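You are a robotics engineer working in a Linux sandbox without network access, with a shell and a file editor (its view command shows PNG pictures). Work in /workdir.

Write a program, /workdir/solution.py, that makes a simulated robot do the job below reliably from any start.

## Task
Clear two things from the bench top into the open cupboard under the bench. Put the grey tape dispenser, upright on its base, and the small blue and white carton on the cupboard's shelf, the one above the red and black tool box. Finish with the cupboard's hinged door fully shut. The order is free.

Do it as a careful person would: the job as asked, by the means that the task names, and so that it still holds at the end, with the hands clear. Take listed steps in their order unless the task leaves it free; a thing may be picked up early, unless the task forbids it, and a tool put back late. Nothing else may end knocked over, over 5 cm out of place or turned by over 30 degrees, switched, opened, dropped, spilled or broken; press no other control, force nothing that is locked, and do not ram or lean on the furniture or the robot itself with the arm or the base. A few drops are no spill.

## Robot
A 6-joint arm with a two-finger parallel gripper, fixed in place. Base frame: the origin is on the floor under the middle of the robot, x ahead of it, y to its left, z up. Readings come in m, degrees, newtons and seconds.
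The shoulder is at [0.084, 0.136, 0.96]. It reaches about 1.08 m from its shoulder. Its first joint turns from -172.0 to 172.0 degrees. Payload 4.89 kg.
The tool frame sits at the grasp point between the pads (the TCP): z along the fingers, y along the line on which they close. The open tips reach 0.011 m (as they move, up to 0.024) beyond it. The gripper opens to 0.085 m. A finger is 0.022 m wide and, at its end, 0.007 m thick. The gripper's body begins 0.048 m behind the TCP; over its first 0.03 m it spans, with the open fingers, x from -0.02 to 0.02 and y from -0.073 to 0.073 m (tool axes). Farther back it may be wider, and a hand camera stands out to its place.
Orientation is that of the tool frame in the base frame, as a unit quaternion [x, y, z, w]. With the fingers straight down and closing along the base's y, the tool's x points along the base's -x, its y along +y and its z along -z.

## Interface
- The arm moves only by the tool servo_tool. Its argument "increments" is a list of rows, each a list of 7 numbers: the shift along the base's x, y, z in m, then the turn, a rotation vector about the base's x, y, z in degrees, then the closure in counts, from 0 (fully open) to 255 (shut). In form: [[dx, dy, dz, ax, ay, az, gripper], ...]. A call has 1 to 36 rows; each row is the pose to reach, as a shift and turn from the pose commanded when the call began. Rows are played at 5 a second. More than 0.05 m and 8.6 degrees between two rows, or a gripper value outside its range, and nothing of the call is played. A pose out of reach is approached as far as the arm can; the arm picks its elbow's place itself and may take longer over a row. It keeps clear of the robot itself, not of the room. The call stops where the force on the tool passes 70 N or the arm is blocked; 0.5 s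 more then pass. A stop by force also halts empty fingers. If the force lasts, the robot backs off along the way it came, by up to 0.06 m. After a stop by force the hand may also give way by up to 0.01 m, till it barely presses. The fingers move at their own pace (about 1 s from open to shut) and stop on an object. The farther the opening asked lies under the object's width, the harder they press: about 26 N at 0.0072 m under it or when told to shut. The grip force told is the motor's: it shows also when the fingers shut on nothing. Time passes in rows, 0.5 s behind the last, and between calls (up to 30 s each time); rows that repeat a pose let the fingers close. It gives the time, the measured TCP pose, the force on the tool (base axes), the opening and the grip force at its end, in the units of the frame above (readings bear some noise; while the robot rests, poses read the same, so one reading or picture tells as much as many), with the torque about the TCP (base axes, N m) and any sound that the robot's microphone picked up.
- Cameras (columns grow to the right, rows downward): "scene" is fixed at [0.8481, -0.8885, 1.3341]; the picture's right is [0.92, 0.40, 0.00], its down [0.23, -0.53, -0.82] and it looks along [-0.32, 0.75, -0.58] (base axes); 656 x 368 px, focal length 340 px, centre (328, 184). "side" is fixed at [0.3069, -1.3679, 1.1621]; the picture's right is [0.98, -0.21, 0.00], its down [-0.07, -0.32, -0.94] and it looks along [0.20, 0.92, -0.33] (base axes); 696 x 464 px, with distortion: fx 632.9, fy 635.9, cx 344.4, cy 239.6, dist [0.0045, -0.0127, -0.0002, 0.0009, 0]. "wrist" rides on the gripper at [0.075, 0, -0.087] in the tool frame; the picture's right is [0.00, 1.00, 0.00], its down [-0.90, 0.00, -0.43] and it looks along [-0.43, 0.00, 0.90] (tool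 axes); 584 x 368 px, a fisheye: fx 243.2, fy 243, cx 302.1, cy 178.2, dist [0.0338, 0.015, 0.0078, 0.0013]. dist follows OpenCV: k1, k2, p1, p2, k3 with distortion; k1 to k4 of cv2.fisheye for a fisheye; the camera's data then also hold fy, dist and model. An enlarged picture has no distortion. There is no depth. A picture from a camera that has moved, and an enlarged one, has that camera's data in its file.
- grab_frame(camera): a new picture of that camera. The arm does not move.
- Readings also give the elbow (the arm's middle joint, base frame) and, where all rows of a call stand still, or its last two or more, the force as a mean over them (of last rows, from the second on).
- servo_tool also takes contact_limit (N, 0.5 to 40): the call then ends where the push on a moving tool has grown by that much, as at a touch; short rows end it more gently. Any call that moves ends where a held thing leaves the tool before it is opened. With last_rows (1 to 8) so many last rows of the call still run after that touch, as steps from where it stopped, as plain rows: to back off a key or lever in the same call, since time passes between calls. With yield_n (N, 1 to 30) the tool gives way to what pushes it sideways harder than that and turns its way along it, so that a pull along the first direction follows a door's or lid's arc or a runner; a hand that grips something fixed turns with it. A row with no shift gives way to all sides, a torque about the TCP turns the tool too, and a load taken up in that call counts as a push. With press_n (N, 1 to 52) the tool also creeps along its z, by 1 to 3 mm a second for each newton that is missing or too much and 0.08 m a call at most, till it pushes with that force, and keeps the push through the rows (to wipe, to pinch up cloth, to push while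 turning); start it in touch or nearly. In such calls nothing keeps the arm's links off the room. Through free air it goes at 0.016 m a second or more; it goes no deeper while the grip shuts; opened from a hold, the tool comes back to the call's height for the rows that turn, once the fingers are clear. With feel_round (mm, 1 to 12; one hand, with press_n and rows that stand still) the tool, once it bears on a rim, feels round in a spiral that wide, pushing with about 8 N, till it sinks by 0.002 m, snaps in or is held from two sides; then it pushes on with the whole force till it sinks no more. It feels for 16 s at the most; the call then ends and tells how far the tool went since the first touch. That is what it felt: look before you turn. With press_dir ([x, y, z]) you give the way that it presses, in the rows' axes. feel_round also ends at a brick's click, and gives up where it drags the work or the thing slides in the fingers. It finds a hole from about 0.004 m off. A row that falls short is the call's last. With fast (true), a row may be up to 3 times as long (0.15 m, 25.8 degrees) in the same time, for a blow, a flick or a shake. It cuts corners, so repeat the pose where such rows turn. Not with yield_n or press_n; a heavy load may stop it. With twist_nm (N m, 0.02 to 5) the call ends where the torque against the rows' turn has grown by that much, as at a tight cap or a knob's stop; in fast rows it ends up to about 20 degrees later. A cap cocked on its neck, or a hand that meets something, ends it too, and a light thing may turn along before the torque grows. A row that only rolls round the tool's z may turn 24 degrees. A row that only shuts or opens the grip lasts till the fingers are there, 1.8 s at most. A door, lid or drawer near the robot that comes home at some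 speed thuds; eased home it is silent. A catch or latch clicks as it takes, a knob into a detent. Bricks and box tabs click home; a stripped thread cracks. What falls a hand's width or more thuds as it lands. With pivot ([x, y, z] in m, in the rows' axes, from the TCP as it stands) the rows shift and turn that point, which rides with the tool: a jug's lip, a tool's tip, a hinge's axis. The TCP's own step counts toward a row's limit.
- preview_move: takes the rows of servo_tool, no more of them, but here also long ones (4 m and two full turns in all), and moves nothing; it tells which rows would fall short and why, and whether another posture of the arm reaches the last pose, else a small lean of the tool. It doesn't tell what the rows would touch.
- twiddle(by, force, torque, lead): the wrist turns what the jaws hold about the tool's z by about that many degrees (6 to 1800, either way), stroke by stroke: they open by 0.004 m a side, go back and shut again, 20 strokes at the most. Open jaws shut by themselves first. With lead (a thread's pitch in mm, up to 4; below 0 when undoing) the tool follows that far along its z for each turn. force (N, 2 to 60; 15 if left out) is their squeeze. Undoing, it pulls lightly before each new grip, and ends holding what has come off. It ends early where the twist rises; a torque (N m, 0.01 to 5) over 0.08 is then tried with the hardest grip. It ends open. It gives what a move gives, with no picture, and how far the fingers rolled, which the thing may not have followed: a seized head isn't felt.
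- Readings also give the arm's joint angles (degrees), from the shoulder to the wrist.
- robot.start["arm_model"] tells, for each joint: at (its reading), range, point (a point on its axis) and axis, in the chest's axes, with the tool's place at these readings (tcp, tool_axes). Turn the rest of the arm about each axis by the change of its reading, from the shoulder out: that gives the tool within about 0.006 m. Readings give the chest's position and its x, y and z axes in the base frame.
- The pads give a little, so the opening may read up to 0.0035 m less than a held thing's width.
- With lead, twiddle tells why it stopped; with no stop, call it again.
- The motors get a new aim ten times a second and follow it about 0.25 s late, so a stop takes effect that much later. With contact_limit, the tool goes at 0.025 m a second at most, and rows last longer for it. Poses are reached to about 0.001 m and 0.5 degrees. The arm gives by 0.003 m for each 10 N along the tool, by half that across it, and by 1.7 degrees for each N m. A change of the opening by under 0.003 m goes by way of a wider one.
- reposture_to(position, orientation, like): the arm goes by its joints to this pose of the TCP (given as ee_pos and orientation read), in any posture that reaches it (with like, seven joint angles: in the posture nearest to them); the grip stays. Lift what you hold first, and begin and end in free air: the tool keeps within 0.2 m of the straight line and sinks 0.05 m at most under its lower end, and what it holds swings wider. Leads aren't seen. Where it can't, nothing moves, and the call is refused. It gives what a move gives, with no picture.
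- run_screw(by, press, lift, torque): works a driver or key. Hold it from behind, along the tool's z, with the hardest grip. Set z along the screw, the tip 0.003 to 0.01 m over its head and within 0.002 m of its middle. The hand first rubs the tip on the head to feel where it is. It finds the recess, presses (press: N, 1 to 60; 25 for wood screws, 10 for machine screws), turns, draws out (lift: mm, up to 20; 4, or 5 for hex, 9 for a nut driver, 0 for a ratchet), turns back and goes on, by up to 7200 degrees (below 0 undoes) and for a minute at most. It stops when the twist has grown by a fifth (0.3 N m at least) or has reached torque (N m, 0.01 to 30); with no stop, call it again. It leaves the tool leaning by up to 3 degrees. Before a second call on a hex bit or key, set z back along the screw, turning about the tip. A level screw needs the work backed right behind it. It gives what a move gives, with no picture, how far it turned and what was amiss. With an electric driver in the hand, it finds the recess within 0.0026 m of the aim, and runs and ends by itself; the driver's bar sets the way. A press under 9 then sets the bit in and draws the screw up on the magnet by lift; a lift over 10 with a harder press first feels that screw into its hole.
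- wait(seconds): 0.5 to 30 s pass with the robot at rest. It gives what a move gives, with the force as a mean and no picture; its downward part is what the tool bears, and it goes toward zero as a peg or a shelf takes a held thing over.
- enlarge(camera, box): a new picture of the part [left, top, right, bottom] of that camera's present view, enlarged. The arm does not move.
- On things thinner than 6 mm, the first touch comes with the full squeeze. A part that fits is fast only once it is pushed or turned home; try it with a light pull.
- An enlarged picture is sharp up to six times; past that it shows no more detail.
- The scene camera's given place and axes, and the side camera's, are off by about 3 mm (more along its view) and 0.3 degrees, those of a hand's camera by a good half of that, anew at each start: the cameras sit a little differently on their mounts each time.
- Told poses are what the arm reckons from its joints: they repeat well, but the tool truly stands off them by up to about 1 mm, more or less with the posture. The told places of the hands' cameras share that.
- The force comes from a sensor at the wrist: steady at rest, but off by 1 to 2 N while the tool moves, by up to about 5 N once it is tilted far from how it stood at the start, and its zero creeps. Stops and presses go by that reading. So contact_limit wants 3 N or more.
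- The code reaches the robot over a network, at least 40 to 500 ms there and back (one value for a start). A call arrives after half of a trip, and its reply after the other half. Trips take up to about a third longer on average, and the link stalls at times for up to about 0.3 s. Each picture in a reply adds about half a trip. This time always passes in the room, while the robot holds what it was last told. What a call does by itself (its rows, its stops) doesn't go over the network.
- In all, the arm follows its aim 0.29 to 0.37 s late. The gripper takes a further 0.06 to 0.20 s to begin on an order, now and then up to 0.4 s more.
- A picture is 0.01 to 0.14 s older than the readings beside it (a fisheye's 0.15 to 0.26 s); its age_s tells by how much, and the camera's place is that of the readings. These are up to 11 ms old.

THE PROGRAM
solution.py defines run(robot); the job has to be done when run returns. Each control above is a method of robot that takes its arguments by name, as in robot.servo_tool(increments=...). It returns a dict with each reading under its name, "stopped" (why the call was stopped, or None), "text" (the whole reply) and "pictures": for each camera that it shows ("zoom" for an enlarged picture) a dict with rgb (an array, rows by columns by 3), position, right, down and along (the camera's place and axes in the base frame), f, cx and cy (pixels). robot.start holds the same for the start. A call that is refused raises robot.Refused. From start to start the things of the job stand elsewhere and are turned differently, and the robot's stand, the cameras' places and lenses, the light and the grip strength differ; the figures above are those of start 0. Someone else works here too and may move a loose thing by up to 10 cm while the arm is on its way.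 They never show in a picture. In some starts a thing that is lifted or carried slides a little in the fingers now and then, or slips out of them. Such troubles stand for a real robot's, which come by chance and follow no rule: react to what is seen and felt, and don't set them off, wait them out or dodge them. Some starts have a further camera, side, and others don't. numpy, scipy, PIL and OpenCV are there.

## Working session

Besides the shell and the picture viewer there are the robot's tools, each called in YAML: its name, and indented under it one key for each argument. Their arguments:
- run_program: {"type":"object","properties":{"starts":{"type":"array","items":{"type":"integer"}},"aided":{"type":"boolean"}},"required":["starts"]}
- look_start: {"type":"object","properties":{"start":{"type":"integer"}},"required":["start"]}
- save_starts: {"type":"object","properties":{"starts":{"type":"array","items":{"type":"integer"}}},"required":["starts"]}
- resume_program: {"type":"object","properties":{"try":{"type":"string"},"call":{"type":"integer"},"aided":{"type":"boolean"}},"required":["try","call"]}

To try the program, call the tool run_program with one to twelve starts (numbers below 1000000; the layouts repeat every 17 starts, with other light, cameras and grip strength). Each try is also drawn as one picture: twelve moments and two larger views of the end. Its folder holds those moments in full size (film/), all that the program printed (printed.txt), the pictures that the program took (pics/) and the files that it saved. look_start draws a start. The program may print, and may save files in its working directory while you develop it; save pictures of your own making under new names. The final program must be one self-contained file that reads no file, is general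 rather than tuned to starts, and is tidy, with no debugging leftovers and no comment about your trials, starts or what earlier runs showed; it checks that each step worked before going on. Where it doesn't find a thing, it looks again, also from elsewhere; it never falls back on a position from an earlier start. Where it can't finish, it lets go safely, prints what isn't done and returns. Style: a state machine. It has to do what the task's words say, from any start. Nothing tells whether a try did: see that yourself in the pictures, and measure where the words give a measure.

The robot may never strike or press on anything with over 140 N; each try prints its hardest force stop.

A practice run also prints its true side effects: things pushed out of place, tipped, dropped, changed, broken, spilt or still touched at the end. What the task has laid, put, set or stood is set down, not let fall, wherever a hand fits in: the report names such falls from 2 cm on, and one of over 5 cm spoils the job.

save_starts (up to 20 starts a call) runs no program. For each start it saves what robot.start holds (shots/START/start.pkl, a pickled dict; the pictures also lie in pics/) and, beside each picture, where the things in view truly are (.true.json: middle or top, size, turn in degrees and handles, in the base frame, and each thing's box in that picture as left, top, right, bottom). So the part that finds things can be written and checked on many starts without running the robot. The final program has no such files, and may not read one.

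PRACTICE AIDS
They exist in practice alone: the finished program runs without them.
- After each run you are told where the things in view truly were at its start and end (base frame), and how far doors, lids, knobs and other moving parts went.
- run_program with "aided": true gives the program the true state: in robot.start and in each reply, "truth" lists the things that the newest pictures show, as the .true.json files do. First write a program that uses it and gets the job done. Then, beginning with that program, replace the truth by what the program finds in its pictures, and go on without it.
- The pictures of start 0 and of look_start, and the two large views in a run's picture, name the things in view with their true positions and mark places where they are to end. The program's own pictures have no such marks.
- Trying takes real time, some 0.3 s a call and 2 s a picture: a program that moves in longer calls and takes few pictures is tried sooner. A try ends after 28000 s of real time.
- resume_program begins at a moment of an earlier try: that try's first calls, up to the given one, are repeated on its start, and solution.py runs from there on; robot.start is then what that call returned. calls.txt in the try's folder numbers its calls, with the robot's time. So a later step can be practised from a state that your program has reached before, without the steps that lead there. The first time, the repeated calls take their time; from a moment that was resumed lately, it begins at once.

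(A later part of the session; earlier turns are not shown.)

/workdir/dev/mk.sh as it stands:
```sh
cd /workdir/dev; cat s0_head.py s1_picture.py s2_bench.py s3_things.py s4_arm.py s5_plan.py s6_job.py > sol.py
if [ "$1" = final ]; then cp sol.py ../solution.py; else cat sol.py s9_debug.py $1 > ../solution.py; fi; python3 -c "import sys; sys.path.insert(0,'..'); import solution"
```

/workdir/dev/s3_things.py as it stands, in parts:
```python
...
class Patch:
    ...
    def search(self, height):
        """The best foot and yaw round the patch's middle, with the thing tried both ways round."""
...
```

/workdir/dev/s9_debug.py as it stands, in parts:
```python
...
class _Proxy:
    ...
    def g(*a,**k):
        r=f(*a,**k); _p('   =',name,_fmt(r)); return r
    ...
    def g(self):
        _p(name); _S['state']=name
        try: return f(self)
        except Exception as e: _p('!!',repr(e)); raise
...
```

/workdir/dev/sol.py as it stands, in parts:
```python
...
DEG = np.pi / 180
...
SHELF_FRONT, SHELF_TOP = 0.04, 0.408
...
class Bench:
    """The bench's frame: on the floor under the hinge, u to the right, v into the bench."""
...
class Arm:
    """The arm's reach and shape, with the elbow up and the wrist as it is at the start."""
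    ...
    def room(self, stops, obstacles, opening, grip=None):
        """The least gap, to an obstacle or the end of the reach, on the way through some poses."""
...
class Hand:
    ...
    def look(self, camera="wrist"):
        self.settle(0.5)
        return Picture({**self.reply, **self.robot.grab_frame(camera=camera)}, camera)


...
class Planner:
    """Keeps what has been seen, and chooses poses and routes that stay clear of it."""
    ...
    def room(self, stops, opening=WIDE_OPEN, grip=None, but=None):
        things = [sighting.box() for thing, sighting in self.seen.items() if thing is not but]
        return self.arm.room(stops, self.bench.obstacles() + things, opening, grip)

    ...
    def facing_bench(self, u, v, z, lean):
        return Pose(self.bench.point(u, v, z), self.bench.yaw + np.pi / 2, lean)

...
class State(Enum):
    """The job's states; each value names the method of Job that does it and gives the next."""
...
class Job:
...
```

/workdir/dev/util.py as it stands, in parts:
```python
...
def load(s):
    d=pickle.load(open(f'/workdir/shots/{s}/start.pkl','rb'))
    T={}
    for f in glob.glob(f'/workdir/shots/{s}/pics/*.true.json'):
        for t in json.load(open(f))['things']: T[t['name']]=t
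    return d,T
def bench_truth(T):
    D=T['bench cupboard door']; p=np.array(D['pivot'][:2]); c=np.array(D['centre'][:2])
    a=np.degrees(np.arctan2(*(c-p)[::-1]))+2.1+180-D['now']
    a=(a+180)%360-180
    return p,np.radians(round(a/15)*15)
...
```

View /workdir/runs/014_start55/film.png

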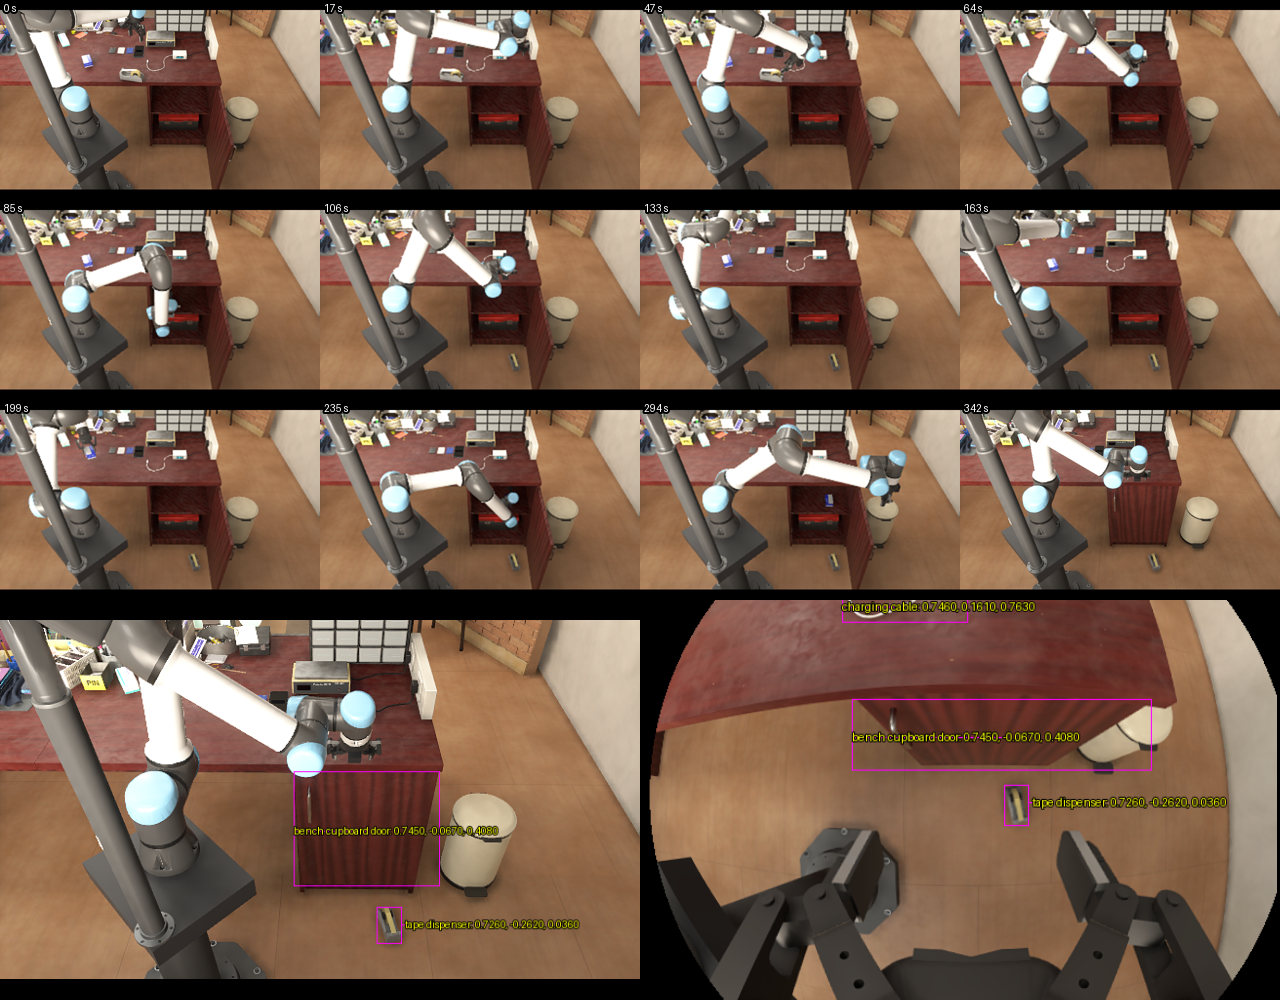

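```bash
cd /workdir/runs; cut -c1-220 014_start53/log.txt | sed -n '15,190p' | grep -v 'pic#\|find_thing'
```

```text
APPROACH
  14 t34.6 r9  [0.633 0.362 0.9  ] F[-1.5, -1.8, 0.4] w0.0852 g0.1    <tape [0.651, 0.404, 0.796] yaw 63.0 tilt 0>
  15 t35.9 r3  [0.633 0.362 0.871] F[-1.2, -1.6, -0.3] w0.0852 g0.0    <tape rel [-41  10 -75] tilt 0 yaw 0 z 0.76>
!! Setback('the tape dispenser is not where it was')
RECOVER
  19 t43.4 r8  [0.633 0.362 0.871] F[-1.4, -2.0, -0.4] w0.0852 g0.0    <tape rel [-41  10 -75] tilt 0 yaw 0 z 0.76>
FIND_THINGS
  20 t44.7 r3  [0.632 0.362 0.9  ] F[-1.6, -1.8, -0.7] w0.0852 g0.1   
  21 t47.2 r9  [0.484 0.426 1.04 ] F[-0.1, -1.3, -0.6] w0.0852 g0.1   
  24 t54.0 r9  [0.634 0.292 1.   ] F[-0.7, -1.2, -0.4] w0.0852 g0.1   
APPROACH
  27 t62.1 r24  [0.638 0.35  0.95 ] F[-2.7, -1.2, 0.2] w0.0852 g0.2   
  28 t67.6 r24  [0.644 0.409 0.9  ] F[0.8, 0.0, -0.4] w0.0852 g0.0   
  29 t68.9 r3  [0.642 0.41  0.866] F[1.3, 0.3, 0.1] w0.0852 g0.0   
GRASP
  32 t73.0 r3  [0.643 0.408 0.866] F[0.6, 0.0, -0.2] w0.0852 g0.2   
  33 t78.0 r21 8 [0.612 0.346 0.792] F[1.2, 0.5, 0.0] w0.0852 g0.0    <tape rel [18  1  4] tilt 0 yaw 0 z 0.76>
   = is_ready True
  36 t82.1 r8  [0.612 0.346 0.792] F[1.5, -0.4, -0.1] w0.0592 g36.4    <tape rel [19  0  4] tilt 0 yaw 1 z 0.76>
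LIFT
  37 t84.7 r9  [0.613 0.346 0.858] F[0.7, 0.2, -6.2] w0.0592 g35.7    <tape rel [19  1  4] tilt 0 yaw 0 z 0.825>
CARRY
  38 t90.4 r25  [0.713 0.215 0.858] F[-3.2, -1.2, -6.1] w0.0584 g32.4    <tape rel [17  0 -3] tilt 6 yaw -0 z 0.811>
  39 t96.1 r25  [0.813 0.084 0.857] F[-0.1, -1.7, -6.8] w0.058 g30.8    <tape rel [ 17  -1 -11] tilt 10 yaw 0 z 0.798>
  40 t99.7 r14  [ 0.736 -0.122  0.859] F[-0.2, -1.8, -7.2] w0.058 g30.6    <tape rel [ 18  -1 -18] tilt 11 yaw 0 z 0.791>
  41 t104.0 r18  [ 0.736 -0.121  0.538] F[0.4, -1.8, -6.8] w0.058 g30.4    <tape rel [ 17  -1 -17] tilt 12 yaw 0 z 0.469>
  42 t106.5 r9  [ 0.861 -0.052  0.517] F[0.0, -1.8, -6.9] w0.058 g30.8    <tape rel [ 17   0 -18] tilt 12 yaw -0 z 0.449>
SET_DOWN
  43 t111.2 r20 10 [0.924 0.01  0.476] F[-0.6, -2.1, -7.2] w0.058 g30.1    <tape rel [ 18   0 -18] tilt 12 yaw -0 z 0.408>
  44 t113.7 r11 10 [0.948 0.035 0.473] F[0.1, -1.2, -6.3] w0.058 g30.5 stopped in row 10: the force on the tool changed by as much    <tape rel [ 18  -1 -18] tilt 9 yaw -0 z 0.408>
!! Setback('something is in the way in the cupboard')
RECOVER
  46 t117.2 r6  [0.925 0.01  0.475] F[-0.1, -1.6, -7.2] w0.058 g30.7    <tape rel [ 17   0 -17] tilt 9 yaw 0 z 0.41>
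  47 t120.3 r12  [ 0.861 -0.051  0.517] F[0.1, -1.4, -7.0] w0.058 g30.4    <tape rel [ 17   0 -18] tilt 9 yaw -0 z 0.452>
CARRY
  48 t122.8 r9  [0.755 0.054 0.516] F[-0.2, -1.8, -7.0] w0.058 g30.5    <tape rel [ 18   0 -18] tilt 9 yaw -0 z 0.451>
SET_DOWN
  49 t127.6 r20 10 [0.818 0.117 0.476] F[-0.7, -1.8, -7.2] w0.058 g30.6    <tape rel [ 17   0 -17] tilt 9 yaw 0 z 0.411>
  50 t130.5 r11 10 [0.853 0.152 0.472] F[-1.2, -2.7, -4.9] w0.058 g30.7    <tape rel [ 18   0 -17] tilt 8 yaw 0 z 0.408>
  51 t133.0 r22 12 [0.853 0.152 0.46 ] F[-1.1, -2.9, -3.8] w0.058 g30.6 stopped in row 10: the force on the tool changed by as much    <tape rel [ 18   0 -16] tilt 0 yaw 0 z 0.408>
  52 t135.7 r8  [0.854 0.153 0.46 ] F[0.0, -2.0, -1.0] w0.0852 g0.1    <tape rel [ 16  -1 -16] tilt 0 yaw -0 z 0.408>
  53 t137.0 r3  [0.853 0.152 0.471] F[-0.2, -1.9, -1.3] w0.0852 g0.0    <tape rel [ 17   0 -27] tilt 0 yaw 1 z 0.408>
  54 t139.4 r8  [0.818 0.117 0.476] F[0.2, -1.3, -1.1] w0.0852 g0.1    <tape rel [ 68  -1 -32] tilt 0 yaw 0 z 0.408>
  55 t142.5 r12  [0.755 0.054 0.516] F[-0.4, -1.4, -1.4] w0.0852 g0.0   
CHECK_SHELF
  56 t144.4 r6  [0.841 0.027 0.533] F[-0.3, -2.0, -1.1] w0.0852 g0.1   
FIND_THINGS
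  59 t149.0 r9  [ 0.736 -0.121  0.538] F[0.1, -1.7, -1.1] w0.0852 g0.1   
  60 t152.7 r15  [ 0.736 -0.121  0.9  ] F[-0.1, -1.6, -1.6] w0.0852 g0.0   
  61 t158.0 r23  [0.485 0.426 1.04 ] F[0.1, -1.3, -0.8] w0.0852 g0.0   
APPROACH
  64 t166.2 r25  [0.475 0.494 0.993] F[-2.5, -1.1, 0.1] w0.0852 g0.0   
  65 t172.0 r25  [0.466 0.563 0.947] F[1.7, 0.0, -0.4] w0.0852 g0.1   
  66 t177.7 r25  [0.458 0.631 0.901] F[2.6, -0.9, -1.7] w0.0852 g0.0   
  67 t179.0 r3  [0.457 0.631 0.86 ] F[2.3, -0.7, -1.2] w0.0852 g0.0   
GRASP
  70 t182.2 r3  [0.458 0.628 0.86 ] F[2.2, -0.9, -1.5] w0.0852 g0.0   
  71 t186.9 r20 8 [0.526 0.622 0.787] F[2.1, -0.9, -1.0] w0.0852 g0.1    <spar rel [  4  -1 -10] tilt 0 yaw -0 z 0.76>
   = is_ready True
  74 t191.3 r8  [0.525 0.622 0.787] F[2.5, -0.8, -0.3] w0.0548 g36.4    <spar rel [ 4  0 -9] tilt 0 yaw -0 z 0.76>
LIFT
  75 t193.6 r8  [0.525 0.622 0.836] F[2.1, -0.8, -2.5] w0.0548 g36.5    <spar rel [ 4  0 -9] tilt 0 yaw -0 z 0.809>
CARRY
  76 t197.3 r26  [0.578 0.524 0.837] F[3.9, -0.5, -1.9] w0.0 g29.5 stopped in row 16: the held thing left the tool; the command   <spar rel [-48   7 -60] tilt 0 yaw 23 z 0.76>
!! Setback('the carton slipped')
RECOVER
  78 t201.2 r8  [0.576 0.526 0.837] F[2.9, 0.1, -1.3] w0.0852 g0.0    <spar rel [-45   8 -60] tilt 0 yaw 23 z 0.76>
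FIND_THINGS
  79 t202.9 r5  [0.576 0.526 0.901] F[2.9, 0.2, -1.5] w0.0852 g0.0   
  80 t210.0 r32  [0.531 0.476 0.97 ] F[-2.5, -0.5, -0.3] w0.0852 g0.1   
  81 t217.1 r32  [0.485 0.426 1.04 ] F[-0.5, -0.9, -1.1] w0.0852 g0.1   
APPROACH
  84 t225.9 r27  [0.621 0.532 0.9  ] F[-3.1, -1.1, -0.1] w0.0852 g0.0   
  85 t227.2 r3  [0.621 0.532 0.861] F[-2.8, -0.9, 0.4] w0.0852 g0.0   
GRASP
  88 t230.4 r3  [0.619 0.533 0.86 ] F[-2.7, -1.1, 0.1] w0.0852 g0.1   
  89 t235.4 r21 8 [0.56  0.568 0.787] F[-3.1, -1.2, 0.5] w0.0852 g0.0    <spar rel [  3   2 -10] tilt 0 yaw -0 z 0.76>
   = is_ready True
  92 t238.9 r8  [0.56  0.568 0.787] F[-3.0, -0.9, 0.5] w0.0548 g34.4    <spar rel [  3   1 -10] tilt 0 yaw -0 z 0.76>
LIFT
  93 t241.2 r8  [0.56  0.568 0.837] F[-3.2, -1.0, -1.1] w0.0548 g34.3    <spar rel [  3   0 -10] tilt 1 yaw -0 z 0.809>
CARRY
  94 t244.7 r30  [0.659 0.38  0.837] F[-2.8, -2.3, -0.1] w0.0 g27.6 stopped in row 15: the held thing left the tool; the command   <spar [0.606, 0.48, 0.777] yaw -53.0 tilt 0>
!! Setback('the carton slipped')
RECOVER
  96 t248.6 r8  [0.658 0.382 0.838] F[-2.9, -1.8, -0.5] w0.0852 g0.1   
FIND_THINGS
  97 t250.3 r5  [0.658 0.382 0.899] F[-2.7, -1.5, -1.2] w0.0852 g0.0   
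  98 t254.5 r17  [0.484 0.426 1.04 ] F[-0.1, -0.9, -0.9] w0.0852 g0.0   
APPROACH
  101 t261.9 r21  [0.651 0.424 0.9  ] F[-3.3, -1.5, -0.2] w0.0852 g0.1   
  102 t263.2 r3  [0.652 0.423 0.861] F[-3.3, -1.4, 0.0] w0.0852 g0.2   
GRASP
  105 t266.6 r3  [0.65  0.423 0.859] F[-2.8, -1.3, -0.3] w0.0852 g0.0   
  106 t271.4 r20 8 [0.609 0.478 0.788] F[-3.3, -1.6, 0.1] w0.0852 g0.1    <spar rel [  4   1 -11] tilt 0 yaw 0 z 0.76>
   = is_ready True
  109 t275.5 r8  [0.609 0.478 0.788] F[-3.6, -1.4, 2.9] w0.0548 g35.5    <spar rel [  3   0 -11] tilt 0 yaw 0 z 0.76>
LIFT
  110 t277.8 r8  [0.609 0.477 0.836] F[-2.9, -1.2, -1.0] w0.0548 g35.6    <spar rel [  3   0 -11] tilt 0 yaw 0 z 0.808>
CARRY
  111 t283.4 r24  [0.813 0.084 0.837] F[-0.2, -1.4, -2.0] w0.0548 g36.1    <spar rel [  3   0 -16] tilt 4 yaw 0 z 0.801>
  112 t286.9 r14  [ 0.736 -0.12   0.837] F[-0.2, -1.0, -2.3] w0.0548 g35.5    <spar rel [  4   0 -15] tilt 4 yaw 0 z 0.801>
  113 t291.2 r17  [ 0.736 -0.122  0.538] F[-0.5, -1.2, -2.1] w0.0548 g35.6    <spar rel [  4   0 -20] tilt 7 yaw -0 z 0.495>
  114 t294.1 r11  [ 0.869 -0.043  0.509] F[0.0, -1.4, -2.2] w0.0548 g35.7    <spar rel [  5  -1 -24] tilt 10 yaw -0 z 0.459>
SET_DOWN
  117 t300.8 r20 10 [0.934 0.021 0.47 ] F[-0.3, -1.4, -2.5] w0.0548 g35.9    <spar rel [  5   0 -24] tilt 10 yaw 0 z 0.42>
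  118 t303.5 r10 10 [0.969 0.056 0.465] F[-0.2, -1.7, -2.2] w0.0548 g35.7    <spar rel [  5   0 -25] tilt 10 yaw 0 z 0.414>
  119 t307.1 r22 12 [0.971 0.056 0.448] F[0.1, -1.4, -0.2] w0.0548 g36.4 stopped in row 15: the force on the tool changed by as much    <spar rel [  2   0 -22] tilt 0 yaw -0 z 0.408>
  120 t309.4 r8  [0.969 0.056 0.447] F[0.1, -1.6, -1.4] w0.0848 g0.1    <spar rel [  3  -1 -22] tilt 0 yaw -0 z 0.408>
  121 t311.1 r5  [0.97  0.056 0.465] F[-0.5, -1.0, -1.6] w0.0848 g0.0    <spar rel [  3  -1 -40] tilt 0 yaw 0 z 0.408>
  122 t313.4 r8  [0.934 0.021 0.471] F[0.2, -1.0, -1.7] w0.0848 g0.1    <spar rel [ 52  -1 -46] tilt 0 yaw 0 z 0.408>
  123 t316.5 r12  [ 0.869 -0.043  0.509] F[0.2, -0.5, -1.4] w0.0848 g0.1   
CHECK_SHELF
  124 t318.2 r5  [0.842 0.028 0.533] F[0.1, -2.1, -1.6] w0.0848 g0.1   
FIND_THINGS
SHUT_DOOR
  127 t323.9 r9  [ 0.736 -0.121  0.538] F[0.0, -1.3, -1.4] w0.0848 g0.1   
  128 t327.6 r15  [ 0.736 -0.122  0.901] F[-0.5, -1.8, -1.8] w0.0848 g0.0   
  129 t333.7 r27  [ 0.784 -0.433  0.9  ] F[0.6, 0.4, -0.6] w0.0848 g0.0   
  130 t335.0 r3  [ 0.785 -0.434  0.879] F[0.1, 0.3, -0.6] w0.0848 g0.1   
  131 t338.5 r8  [ 0.785 -0.434  0.879] F[0.6, 0.3, -0.7] w0.0 g21.3   
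  132 t340.4 r6  [ 0.785 -0.434  0.77 ] F[0.6, -0.3, -0.7] w0.0 g21.0   
  133 t344.1 r15 8 [ 0.785 -0.434  0.7  ] F[0.4, 0.2, -0.4] w0.0 g20.7   
  134 t351.8 r31 20 [ 0.681 -0.304  0.694] F[-0.5, -0.5, -0.5] w0.0 g21.5   
  135 t359.3 r31 20 [ 0.654 -0.135  0.688] F[-1.3, -1.4, -0.7] w0.0 g21.6   
  136 t366.9 r30 20 [0.714 0.022 0.68 ] F[-0.5, -1.9, -1.4] w0.0 g21.4   
  137 t370.8 r22 15 [0.73  0.04  0.679] F[-1.4, -3.1, -1.0] w0.0 g21.5 stopped in row 17: the force on the tool changed by as much  click 
  138 t373.7 r11  [ 0.676 -0.018  0.68 ] F[0.5, -1.4, -1.4] w0.0 g21.3   
  139 t378.4 r20  [ 0.675 -0.019  0.859] F[0.0, -1.7, -1.8] w0.0 g21.4   
CHECK_DOOR
  140 t379.7 r3  [ 0.675 -0.019  0.9  ] F[0.0, -1.6, -1.8] w0.0 g21.3   
  141 t381.7 r6  [ 0.63 -0.1   0.94] F[0.4, -0.7, -1.5] w0.0 g21.2   
  142 t384.1 r8  [ 0.63 -0.1   0.94] F[0.4, -1.1, -1.0] w0.0848 g0.1   
   = measure_door 0.9834 -0.1703 -44.93 door 0.0
FINISH
```

```bash
cd /workdir/runs; python3 - <<'E'
import glob,re
# per carry: sequence of rel while held
for f in sorted(glob.glob('0*/log.txt')):
    st=None; seq=[]; out=[]
    for l in open(f):
        if not l.startswith(' ') and not l.startswith('!'): st=l.strip()
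        m=re.search(r't([\d.]+) r(\d+).* w([\d.]+) g([\d.]+).*<(tape|spar) rel \[\s*(-?\d+)\s+(-?\d+)\s+(-?\d+)\] tilt (\d+)',l)
        if m and float(m[4])>10 and float(m[3])>.01: seq.append((m[5],float(m[1]),int(m[6]),int(m[8]),int(m[9]),float(m[4])))
        elif re.search(r' w[\d.]+ g',l) and seq:
            dz=seq[0][3]-min(s[3] for s in seq); tl=max(s[4] for s in seq); left='left the tool' in l
            if dz>3 or tl>2 or left: out.append(f"{seq[0][0]} g{seq[0][5]:.0f} "+' '.join(f"{s[1]-seq[0][1]:.0f}s:({s[2]-seq[0][2]},{s[3]-seq[0][3]},{s[4]})" for s in seq)+(' OUT' if left else ''))
            seq=[]
    for o in out: print(f[:-8],o[:230])
print(len(glob.glob('0*/log.txt')))
E
```

```text
009_start1 tape g33 0s:(0,0,0) 2s:(2,-5,2) 8s:(2,-10,4) 12s:(2,-9,5) 16s:(2,-9,4) 19s:(2,-9,5) 25s:(2,-10,5) 28s:(1,-10,5) 30s:(1,-9,0)
009_start2 tape g21 0s:(0,0,0) 2s:(0,-2,3) 9s:(-1,-2,3) 13s:(0,-1,3) 17s:(0,-2,3) 20s:(0,-1,3) 26s:(0,-1,3) 29s:(0,-2,3) 32s:(0,0,0)
009_start4 tape g20 0s:(0,0,0) 2s:(0,-1,0) 11s:(0,-8,5) 14s:(0,-11,7) 19s:(1,-11,7) 22s:(1,-10,7) 29s:(0,-11,7) 32s:(0,-10,5) 34s:(0,-10,0)
010_start1 tape g32 0s:(0,0,0) OUT
010_start1 tape g32 0s:(0,0,0) 2s:(0,0,0) 7s:(-1,-3,3) 11s:(0,-3,3) 15s:(0,-9,6) 18s:(0,-10,6) 22s:(-1,-10,6) 25s:(-1,-9,6) 29s:(-1,-9,0)
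010_start1 spar g31 0s:(0,0,0) 2s:(-1,1,0) 9s:(0,-3,3) 16s:(1,-2,3) 22s:(0,-2,3) 26s:(0,-6,6) 30s:(0,-7,6) 33s:(0,-7,6) 38s:(0,-7,6) 41s:(0,-7,6) 45s:(-1,-5,0)
010_start13 tape g34 0s:(0,0,0) 3s:(0,-1,0) 8s:(-1,-4,4) 11s:(0,-9,8) 16s:(-1,-8,8) 18s:(-1,-8,8) 23s:(-1,-9,7) 26s:(-2,-8,8) 30s:(-3,-8,0)
010_start13 spar g33 0s:(0,0,0) 2s:(0,1,0) OUT
010_start13 spar g34 0s:(0,0,0) 3s:(0,1,0) 10s:(-1,-5,3) 16s:(0,-10,5) 20s:(0,-9,5) 24s:(0,-9,6) 27s:(0,-9,5) 32s:(-1,-9,5) 35s:(-1,-9,5) 39s:(1,-13,0)
010_start15 tape g38 0s:(0,0,0) 2s:(1,0,0) 8s:(1,-9,5) 14s:(2,-14,7) 17s:(1,-14,7) 22s:(2,-13,7) 24s:(1,-13,7) 29s:(2,-14,7) 32s:(1,-14,7) 35s:(1,-13,0)
010_start15 spar g36 0s:(0,0,0) 2s:(0,0,0) 9s:(1,-13,9) 13s:(2,-16,11) 17s:(2,-21,12) 20s:(2,-21,12) 25s:(2,-21,13) 28s:(1,-21,9) 30s:(-1,-21,0)
010_start16 spar g22 0s:(0,0,0) 3s:(0,1,1) OUT
010_start16 spar g22 0s:(0,0,0) 2s:(0,0,0) 8s:(1,-4,4) 12s:(0,-4,3) 16s:(0,-4,3) 19s:(0,-6,6) 24s:(0,-6,5) 27s:(0,-6,5) 32s:(0,-5,0)
010_start6 tape g29 0s:(0,0,0) 2s:(0,0,0) 7s:(1,-5,5) 11s:(0,-5,5) 15s:(0,-5,5) 18s:(0,-5,5) 22s:(0,-6,5) 25s:(0,-6,5) 29s:(0,-4,3)
010_start6 spar g29 0s:(0,0,0) 2s:(0,0,1) OUT
010_start6 spar g29 0s:(0,0,0) 2s:(0,0,0) 8s:(0,-2,1) 11s:(0,-9,5) 15s:(1,-16,9) 18s:(0,-15,9) 23s:(1,-15,9) 26s:(2,-21,11) 29s:(-2,-19,0)
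010_start8 tape g35 0s:(0,0,0) 3s:(0,-1,0) 9s:(0,-1,0) 13s:(-1,-4,5) 17s:(-1,-5,5) 20s:(-1,-4,5) 25s:(-1,-5,5) 28s:(-1,-5,5) 32s:(-1,-4,1)
010_start8 spar g34 0s:(0,0,0) 2s:(0,0,0) 9s:(0,0,0) 15s:(0,0,1) 21s:(0,0,0) 25s:(0,0,0) 29s:(-1,0,0) 33s:(0,0,0) 38s:(0,-4,4) 41s:(0,-5,3) 45s:(0,-3,0)
012_start2 tape g21 0s:(0,0,0) 2s:(0,-1,4) 4s:(-1,0,3) 7s:(-1,0,3) 9s:(-1,-1,3) 14s:(0,-1,3) 16s:(0,0,3) 21s:(0,1,0)
013_start40 tape g29 0s:(0,0,0) 3s:(0,0,0) 8s:(0,-4,3) 11s:(1,-5,2) 16s:(0,-4,2) 19s:(0,-5,2) 24s:(1,-5,3) 26s:(1,-11,6) 30s:(1,-11,0)
013_start40 spar g28 0s:(0,0,0) 2s:(-1,-3,1) 10s:(-1,-3,1) 14s:(-1,-5,2) 18s:(-1,-5,2) 21s:(-1,-5,2) 26s:(-1,-5,2) 29s:(-1,-6,3) 33s:(-1,-5,0)
013_start41 spar g38 0s:(0,0,0) 2s:(1,1,0) 9s:(1,1,0) 13s:(0,0,0) 17s:(1,-2,3) 20s:(1,-4,5) 25s:(2,-8,8) 28s:(1,-8,8) 32s:(0,-8,5)
013_start42 spar g28 0s:(0,0,0) 2s:(0,1,0) 8s:(0,1,0) 15s:(0,1,0) 21s:(0,-3,2) 24s:(-1,-8,4) 28s:(0,-11,6) 31s:(0,-11,6) 36s:(-1,-11,6) 39s:(-1,-11,6) 43s:(-2,-10,0)
013_start45 spar g36 0s:(0,0,0) 3s:(0,0,0) 10s:(1,0,0) 17s:(1,-3,4) 24s:(1,-2,3) 28s:(0,-2,3) 32s:(1,-6,6) 36s:(1,-6,6) 41s:(1,-6,6) 44s:(0,-7,6) 48s:(0,-7,4)
013_start47 tape g29 0s:(0,0,0) 3s:(-1,1,0) 8s:(0,-5,2) 11s:(-1,-5,2) 16s:(0,-5,2) 18s:(0,-5,2) 23s:(0,-5,2) 26s:(-1,-5,2) 30s:(0,-5,0)
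013_start47 spar g28 0s:(0,0,0) 2s:(0,1,0) 10s:(0,-1,2) 17s:(0,-3,4) 21s:(0,-3,4) 25s:(0,-2,4) 28s:(0,-2,4) 33s:(1,-3,4) 36s:(0,-3,4) 40s:(-1,-2,0)
013_start49 tape g33 0s:(0,0,0) 2s:(-1,-1,1) 7s:(0,-1,1) 10s:(-1,-3,4) 15s:(-1,-5,7) 18s:(-2,-5,7) 23s:(-3,-7,11) 26s:(-2,-8,11) 30s:(-2,-4,0)
013_start49 spar g33 0s:(0,0,0) 2s:(0,1,0) 10s:(0,-2,2) 13s:(0,-2,2) 17s:(-1,-2,2) 20s:(0,-2,3) 25s:(0,-2,3) 28s:(-1,-2,2) 33s:(-1,-1,0)
014_start53 tape g36 0s:(0,0,0) 3s:(0,0,0) 8s:(-2,-7,6) 14s:(-2,-15,10) 18s:(-1,-22,11) 22s:(-2,-21,12) 24s:(-2,-22,12) 29s:(-1,-22,12) 32s:(-1,-22,9) 35s:(-2,-21,9) 38s:(-2,-22,9) 41s:(-1,-22,9) 46s:(-2,-21,9) 48s:(-1,-21,8) 51s:(-1,-20,0)
014_start53 spar g36 0s:(0,0,0) 2s:(0,0,0) OUT
014_start53 spar g34 0s:(0,0,0) 2s:(0,0,1) OUT
014_start53 spar g36 0s:(0,0,0) 2s:(0,0,0) 8s:(0,-5,4) 11s:(1,-4,4) 16s:(1,-9,7) 19s:(2,-13,10) 25s:(2,-13,10) 28s:(2,-14,10) 32s:(-1,-11,0)
014_start54 spar g41 0s:(0,0,0) 2s:(0,0,0) 9s:(1,-14,7) 15s:(1,-15,7) 19s:(1,-19,8) 23s:(2,-18,8) 26s:(2,-18,8) 34s:(2,-19,8) 36s:(1,-19,8) 39s:(0,-18,5)
014_start55 tape g44 0s:(0,0,0) 2s:(0,0,0) 8s:(1,-8,7) 11s:(0,-19,11) 16s:(0,-24,13) 19s:(0,-28,15) 22s:(-2,-33,13) 26s:(-3,-36,17) 29s:(-3,-35,17) 32s:(-2,-35,14) 36s:(-2,-35,14) 39s:(-3,-37,17) 44s:(-3,-38,17) OUT
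40
```

```bash
cd /workdir/dev; python3 - <<'E'
import pickle
from sol import *; from util import *
P=pickle.load(open('../runs/014_start53/pics.pkl','rb'))
for i,p in enumerate(P):
    if p['state']=='CARRY':
        print(i,[t for t in p['truth'] if 'carton' in t['name']], p['wrist_torque'])
for s in (0,2,3,4):
  d,T=load(s); p,y=bench_truth(T); B=Bench(*p,y,np.pi/2); pl=Planner(Arm(d),B)
  print('start',s)
  for u in(-.17,-.32):
    for lean in(30,36,43,50,58):
        row=[]
        for v in (0.06,.09,.11,.137,.16):
            zs=[z for z in np.arange(.02,.2,.003) if pl.room([pl.facing_bench(u,v,SHELF_TOP+z,lean*DEG)],0.058)>.006]
            row.append(f'v{v}: {min(zs)*1000:.0f}-{max(zs)*1000:.0f}' if zs else f'v{v}: none')
        print(u,lean,row)
E
cat > p5.py <<'E'
_mv=Job.move
def _mv2(self,*a,**k):
    n=self.robot.n; _mv(self,*a,**k)
    if self.held and self.robot.n>n: self.hand.look()
Job.move=_mv2
Job.shut_door=lambda self: State.FINISH
E
bash mk.sh p5.py
```

```text
20 [{'name': 'spare parts carton', 'centre': [0.873, -0.04, 0.485], 'size': [0.1, 0.056, 0.035], 'yaw': -135.0, 'tilt': 10, 'foot_top_z': [0.459, 0.511]}] [0.22, -0.16, 0.07]
start 0
-0.17 30 ['v0.06: 23-80', 'v0.09: 23-44', 'v0.11: 23-38', 'v0.137: 23-38', 'v0.16: 23-38']
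-0.17 36 ['v0.06: 23-125', 'v0.09: 23-83', 'v0.11: 23-62', 'v0.137: 23-53', 'v0.16: 23-53']
-0.17 43 ['v0.06: 23-161', 'v0.09: 23-131', 'v0.11: 23-107', 'v0.137: 23-80', 'v0.16: 23-74']
-0.17 50 ['v0.06: 23-170', 'v0.09: 23-164', 'v0.11: 23-146', 'v0.137: 23-122', 'v0.16: 23-104']
-0.17 58 ['v0.06: 23-173', 'v0.09: 23-173', 'v0.11: 23-173', 'v0.137: 23-164', 'v0.16: 32-149']
-0.32 30 ['v0.06: 23-80', 'v0.09: 23-44', 'v0.11: 23-38', 'v0.137: 23-38', 'v0.16: 23-38']
-0.32 36 ['v0.06: 23-125', 'v0.09: 23-83', 'v0.11: 23-62', 'v0.137: 23-53', 'v0.16: 23-53']
-0.32 43 ['v0.06: 23-161', 'v0.09: 23-131', 'v0.11: 23-107', 'v0.137: 23-80', 'v0.16: 23-74']
-0.32 50 ['v0.06: 23-170', 'v0.09: 23-164', 'v0.11: 23-146', 'v0.137: 23-122', 'v0.16: 23-104']
-0.32 58 ['v0.06: 23-173', 'v0.09: 23-173', 'v0.11: 23-173', 'v0.137: 23-164', 'v0.16: 23-149']
start 2
-0.17 30 ['v0.06: 23-80', 'v0.09: 23-44', 'v0.11: 23-38', 'v0.137: 23-38', 'v0.16: 23-38']
-0.17 36 ['v0.06: 23-125', 'v0.09: 23-83', 'v0.11: 23-62', 'v0.137: 23-53', 'v0.16: 23-53']
-0.17 43 ['v0.06: 23-161', 'v0.09: 23-131', 'v0.11: 23-107', 'v0.137: 23-80', 'v0.16: 23-74']
-0.17 50 ['v0.06: 23-170', 'v0.09: 23-164', 'v0.11: 23-146', 'v0.137: 23-122', 'v0.16: 32-104']
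-0.17 58 ['v0.06: 23-173', 'v0.09: 23-173', 'v0.11: 29-173', 'v0.137: 47-164', 'v0.16: 65-149']
-0.32 30 ['v0.06: 23-80', 'v0.09: 23-44', 'v0.11: 23-38', 'v0.137: 23-38', 'v0.16: 23-38']
-0.32 36 ['v0.06: 23-125', 'v0.09: 23-83', 'v0.11: 23-62', 'v0.137: 23-53', 'v0.16: 23-53']
-0.32 43 ['v0.06: 23-161', 'v0.09: 23-131', 'v0.11: 23-107', 'v0.137: 23-80', 'v0.16: 23-74']
-0.32 50 ['v0.06: 23-170', 'v0.09: 23-164', 'v0.11: 23-146', 'v0.137: 23-122', 'v0.16: 23-104']
-0.32 58 ['v0.06: 23-173', 'v0.09: 23-173', 'v0.11: 23-173', 'v0.137: 23-164', 'v0.16: 23-149']
start 3
-0.17 30 ['v0.06: 23-80', 'v0.09: 23-44', 'v0.11: 23-38', 'v0.137: 23-38', 'v0.16: 23-38']
-0.17 36 ['v0.06: 23-125', 'v0.09: 23-83', 'v0.11: 23-62', 'v0.137: 23-53', 'v0.16: 23-53']
-0.17 43 ['v0.06: 23-161', 'v0.09: 23-131', 'v0.11: 23-107', 'v0.137: 23-80', 'v0.16: 23-74']
-0.17 50 ['v0.06: 23-170', 'v0.09: 23-164', 'v0.11: 23-146', 'v0.137: 23-122', 'v0.16: 23-104']
-0.17 58 ['v0.06: 23-173', 'v0.09: 23-173', 'v0.11: 23-173', 'v0.137: 23-164', 'v0.16: 23-149']
-0.32 30 ['v0.06: 23-80', 'v0.09: 23-44', 'v0.11: 23-38', 'v0.137: 23-38', 'v0.16: 23-38']
-0.32 36 ['v0.06: 23-125', 'v0.09: 23-83', 'v0.11: 23-62', 'v0.137: 23-53', 'v0.16: 23-53']
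-0.32 43 ['v0.06: 23-161', 'v0.09: 23-131', 'v0.11: 23-107', 'v0.137: 23-80', 'v0.16: 23-74']
-0.32 50 ['v0.06: 23-170', 'v0.09: 23-164', 'v0.11: 23-146', 'v0.137: 23-122', 'v0.16: 23-104']
-0.32 58 ['v0.06: 23-173', 'v0.09: 23-173', 'v0.11: 23-173', 'v0.137: 23-164', 'v0.16: 23-149']
start 4
-0.17 30 ['v0.06: 23-80', 'v0.09: 23-44', 'v0.11: 23-38', 'v0.137: 23-38', 'v0.16: 23-38']
-0.17 36 ['v0.06: 23-125', 'v0.09: 23-83', 'v0.11: 23-62', 'v0.137: 23-53', 'v0.16: 23-53']
-0.17 43 ['v0.06: 23-161', 'v0.09: 23-131', 'v0.11: 23-107', 'v0.137: 23-80', 'v0.16: 23-74']
-0.17 50 ['v0.06: 23-170', 'v0.09: 23-164', 'v0.11: 23-146', 'v0.137: 23-122', 'v0.16: 23-104']
-0.17 58 ['v0.06: 23-173', 'v0.09: 23-173', 'v0.11: 23-173', 'v0.137: 23-164', 'v0.16: 23-149']
-0.32 30 ['v0.06: 23-80', 'v0.09: 23-44', 'v0.11: 23-38', 'v0.137: 23-38', 'v0.16: 23-38']
-0.32 36 ['v0.06: 23-125', 'v0.09: 23-83', 'v0.11: 23-62', 'v0.137: 23-53', 'v0.16: 23-53']
-0.32 43 ['v0.06: 23-161', 'v0.09: 23-131', 'v0.11: 23-107', 'v0.137: 23-80', 'v0.16: 23-74']
-0.32 50 ['v0.06: 23-170', 'v0.09: 23-164', 'v0.11: 23-146', 'v0.137: 23-122', 'v0.16: 23-104']
-0.32 58 ['v0.06: 23-173', 'v0.09: 23-173', 'v0.11: 23-173', 'v0.137: 23-164', 'v0.16: 23-149']
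```

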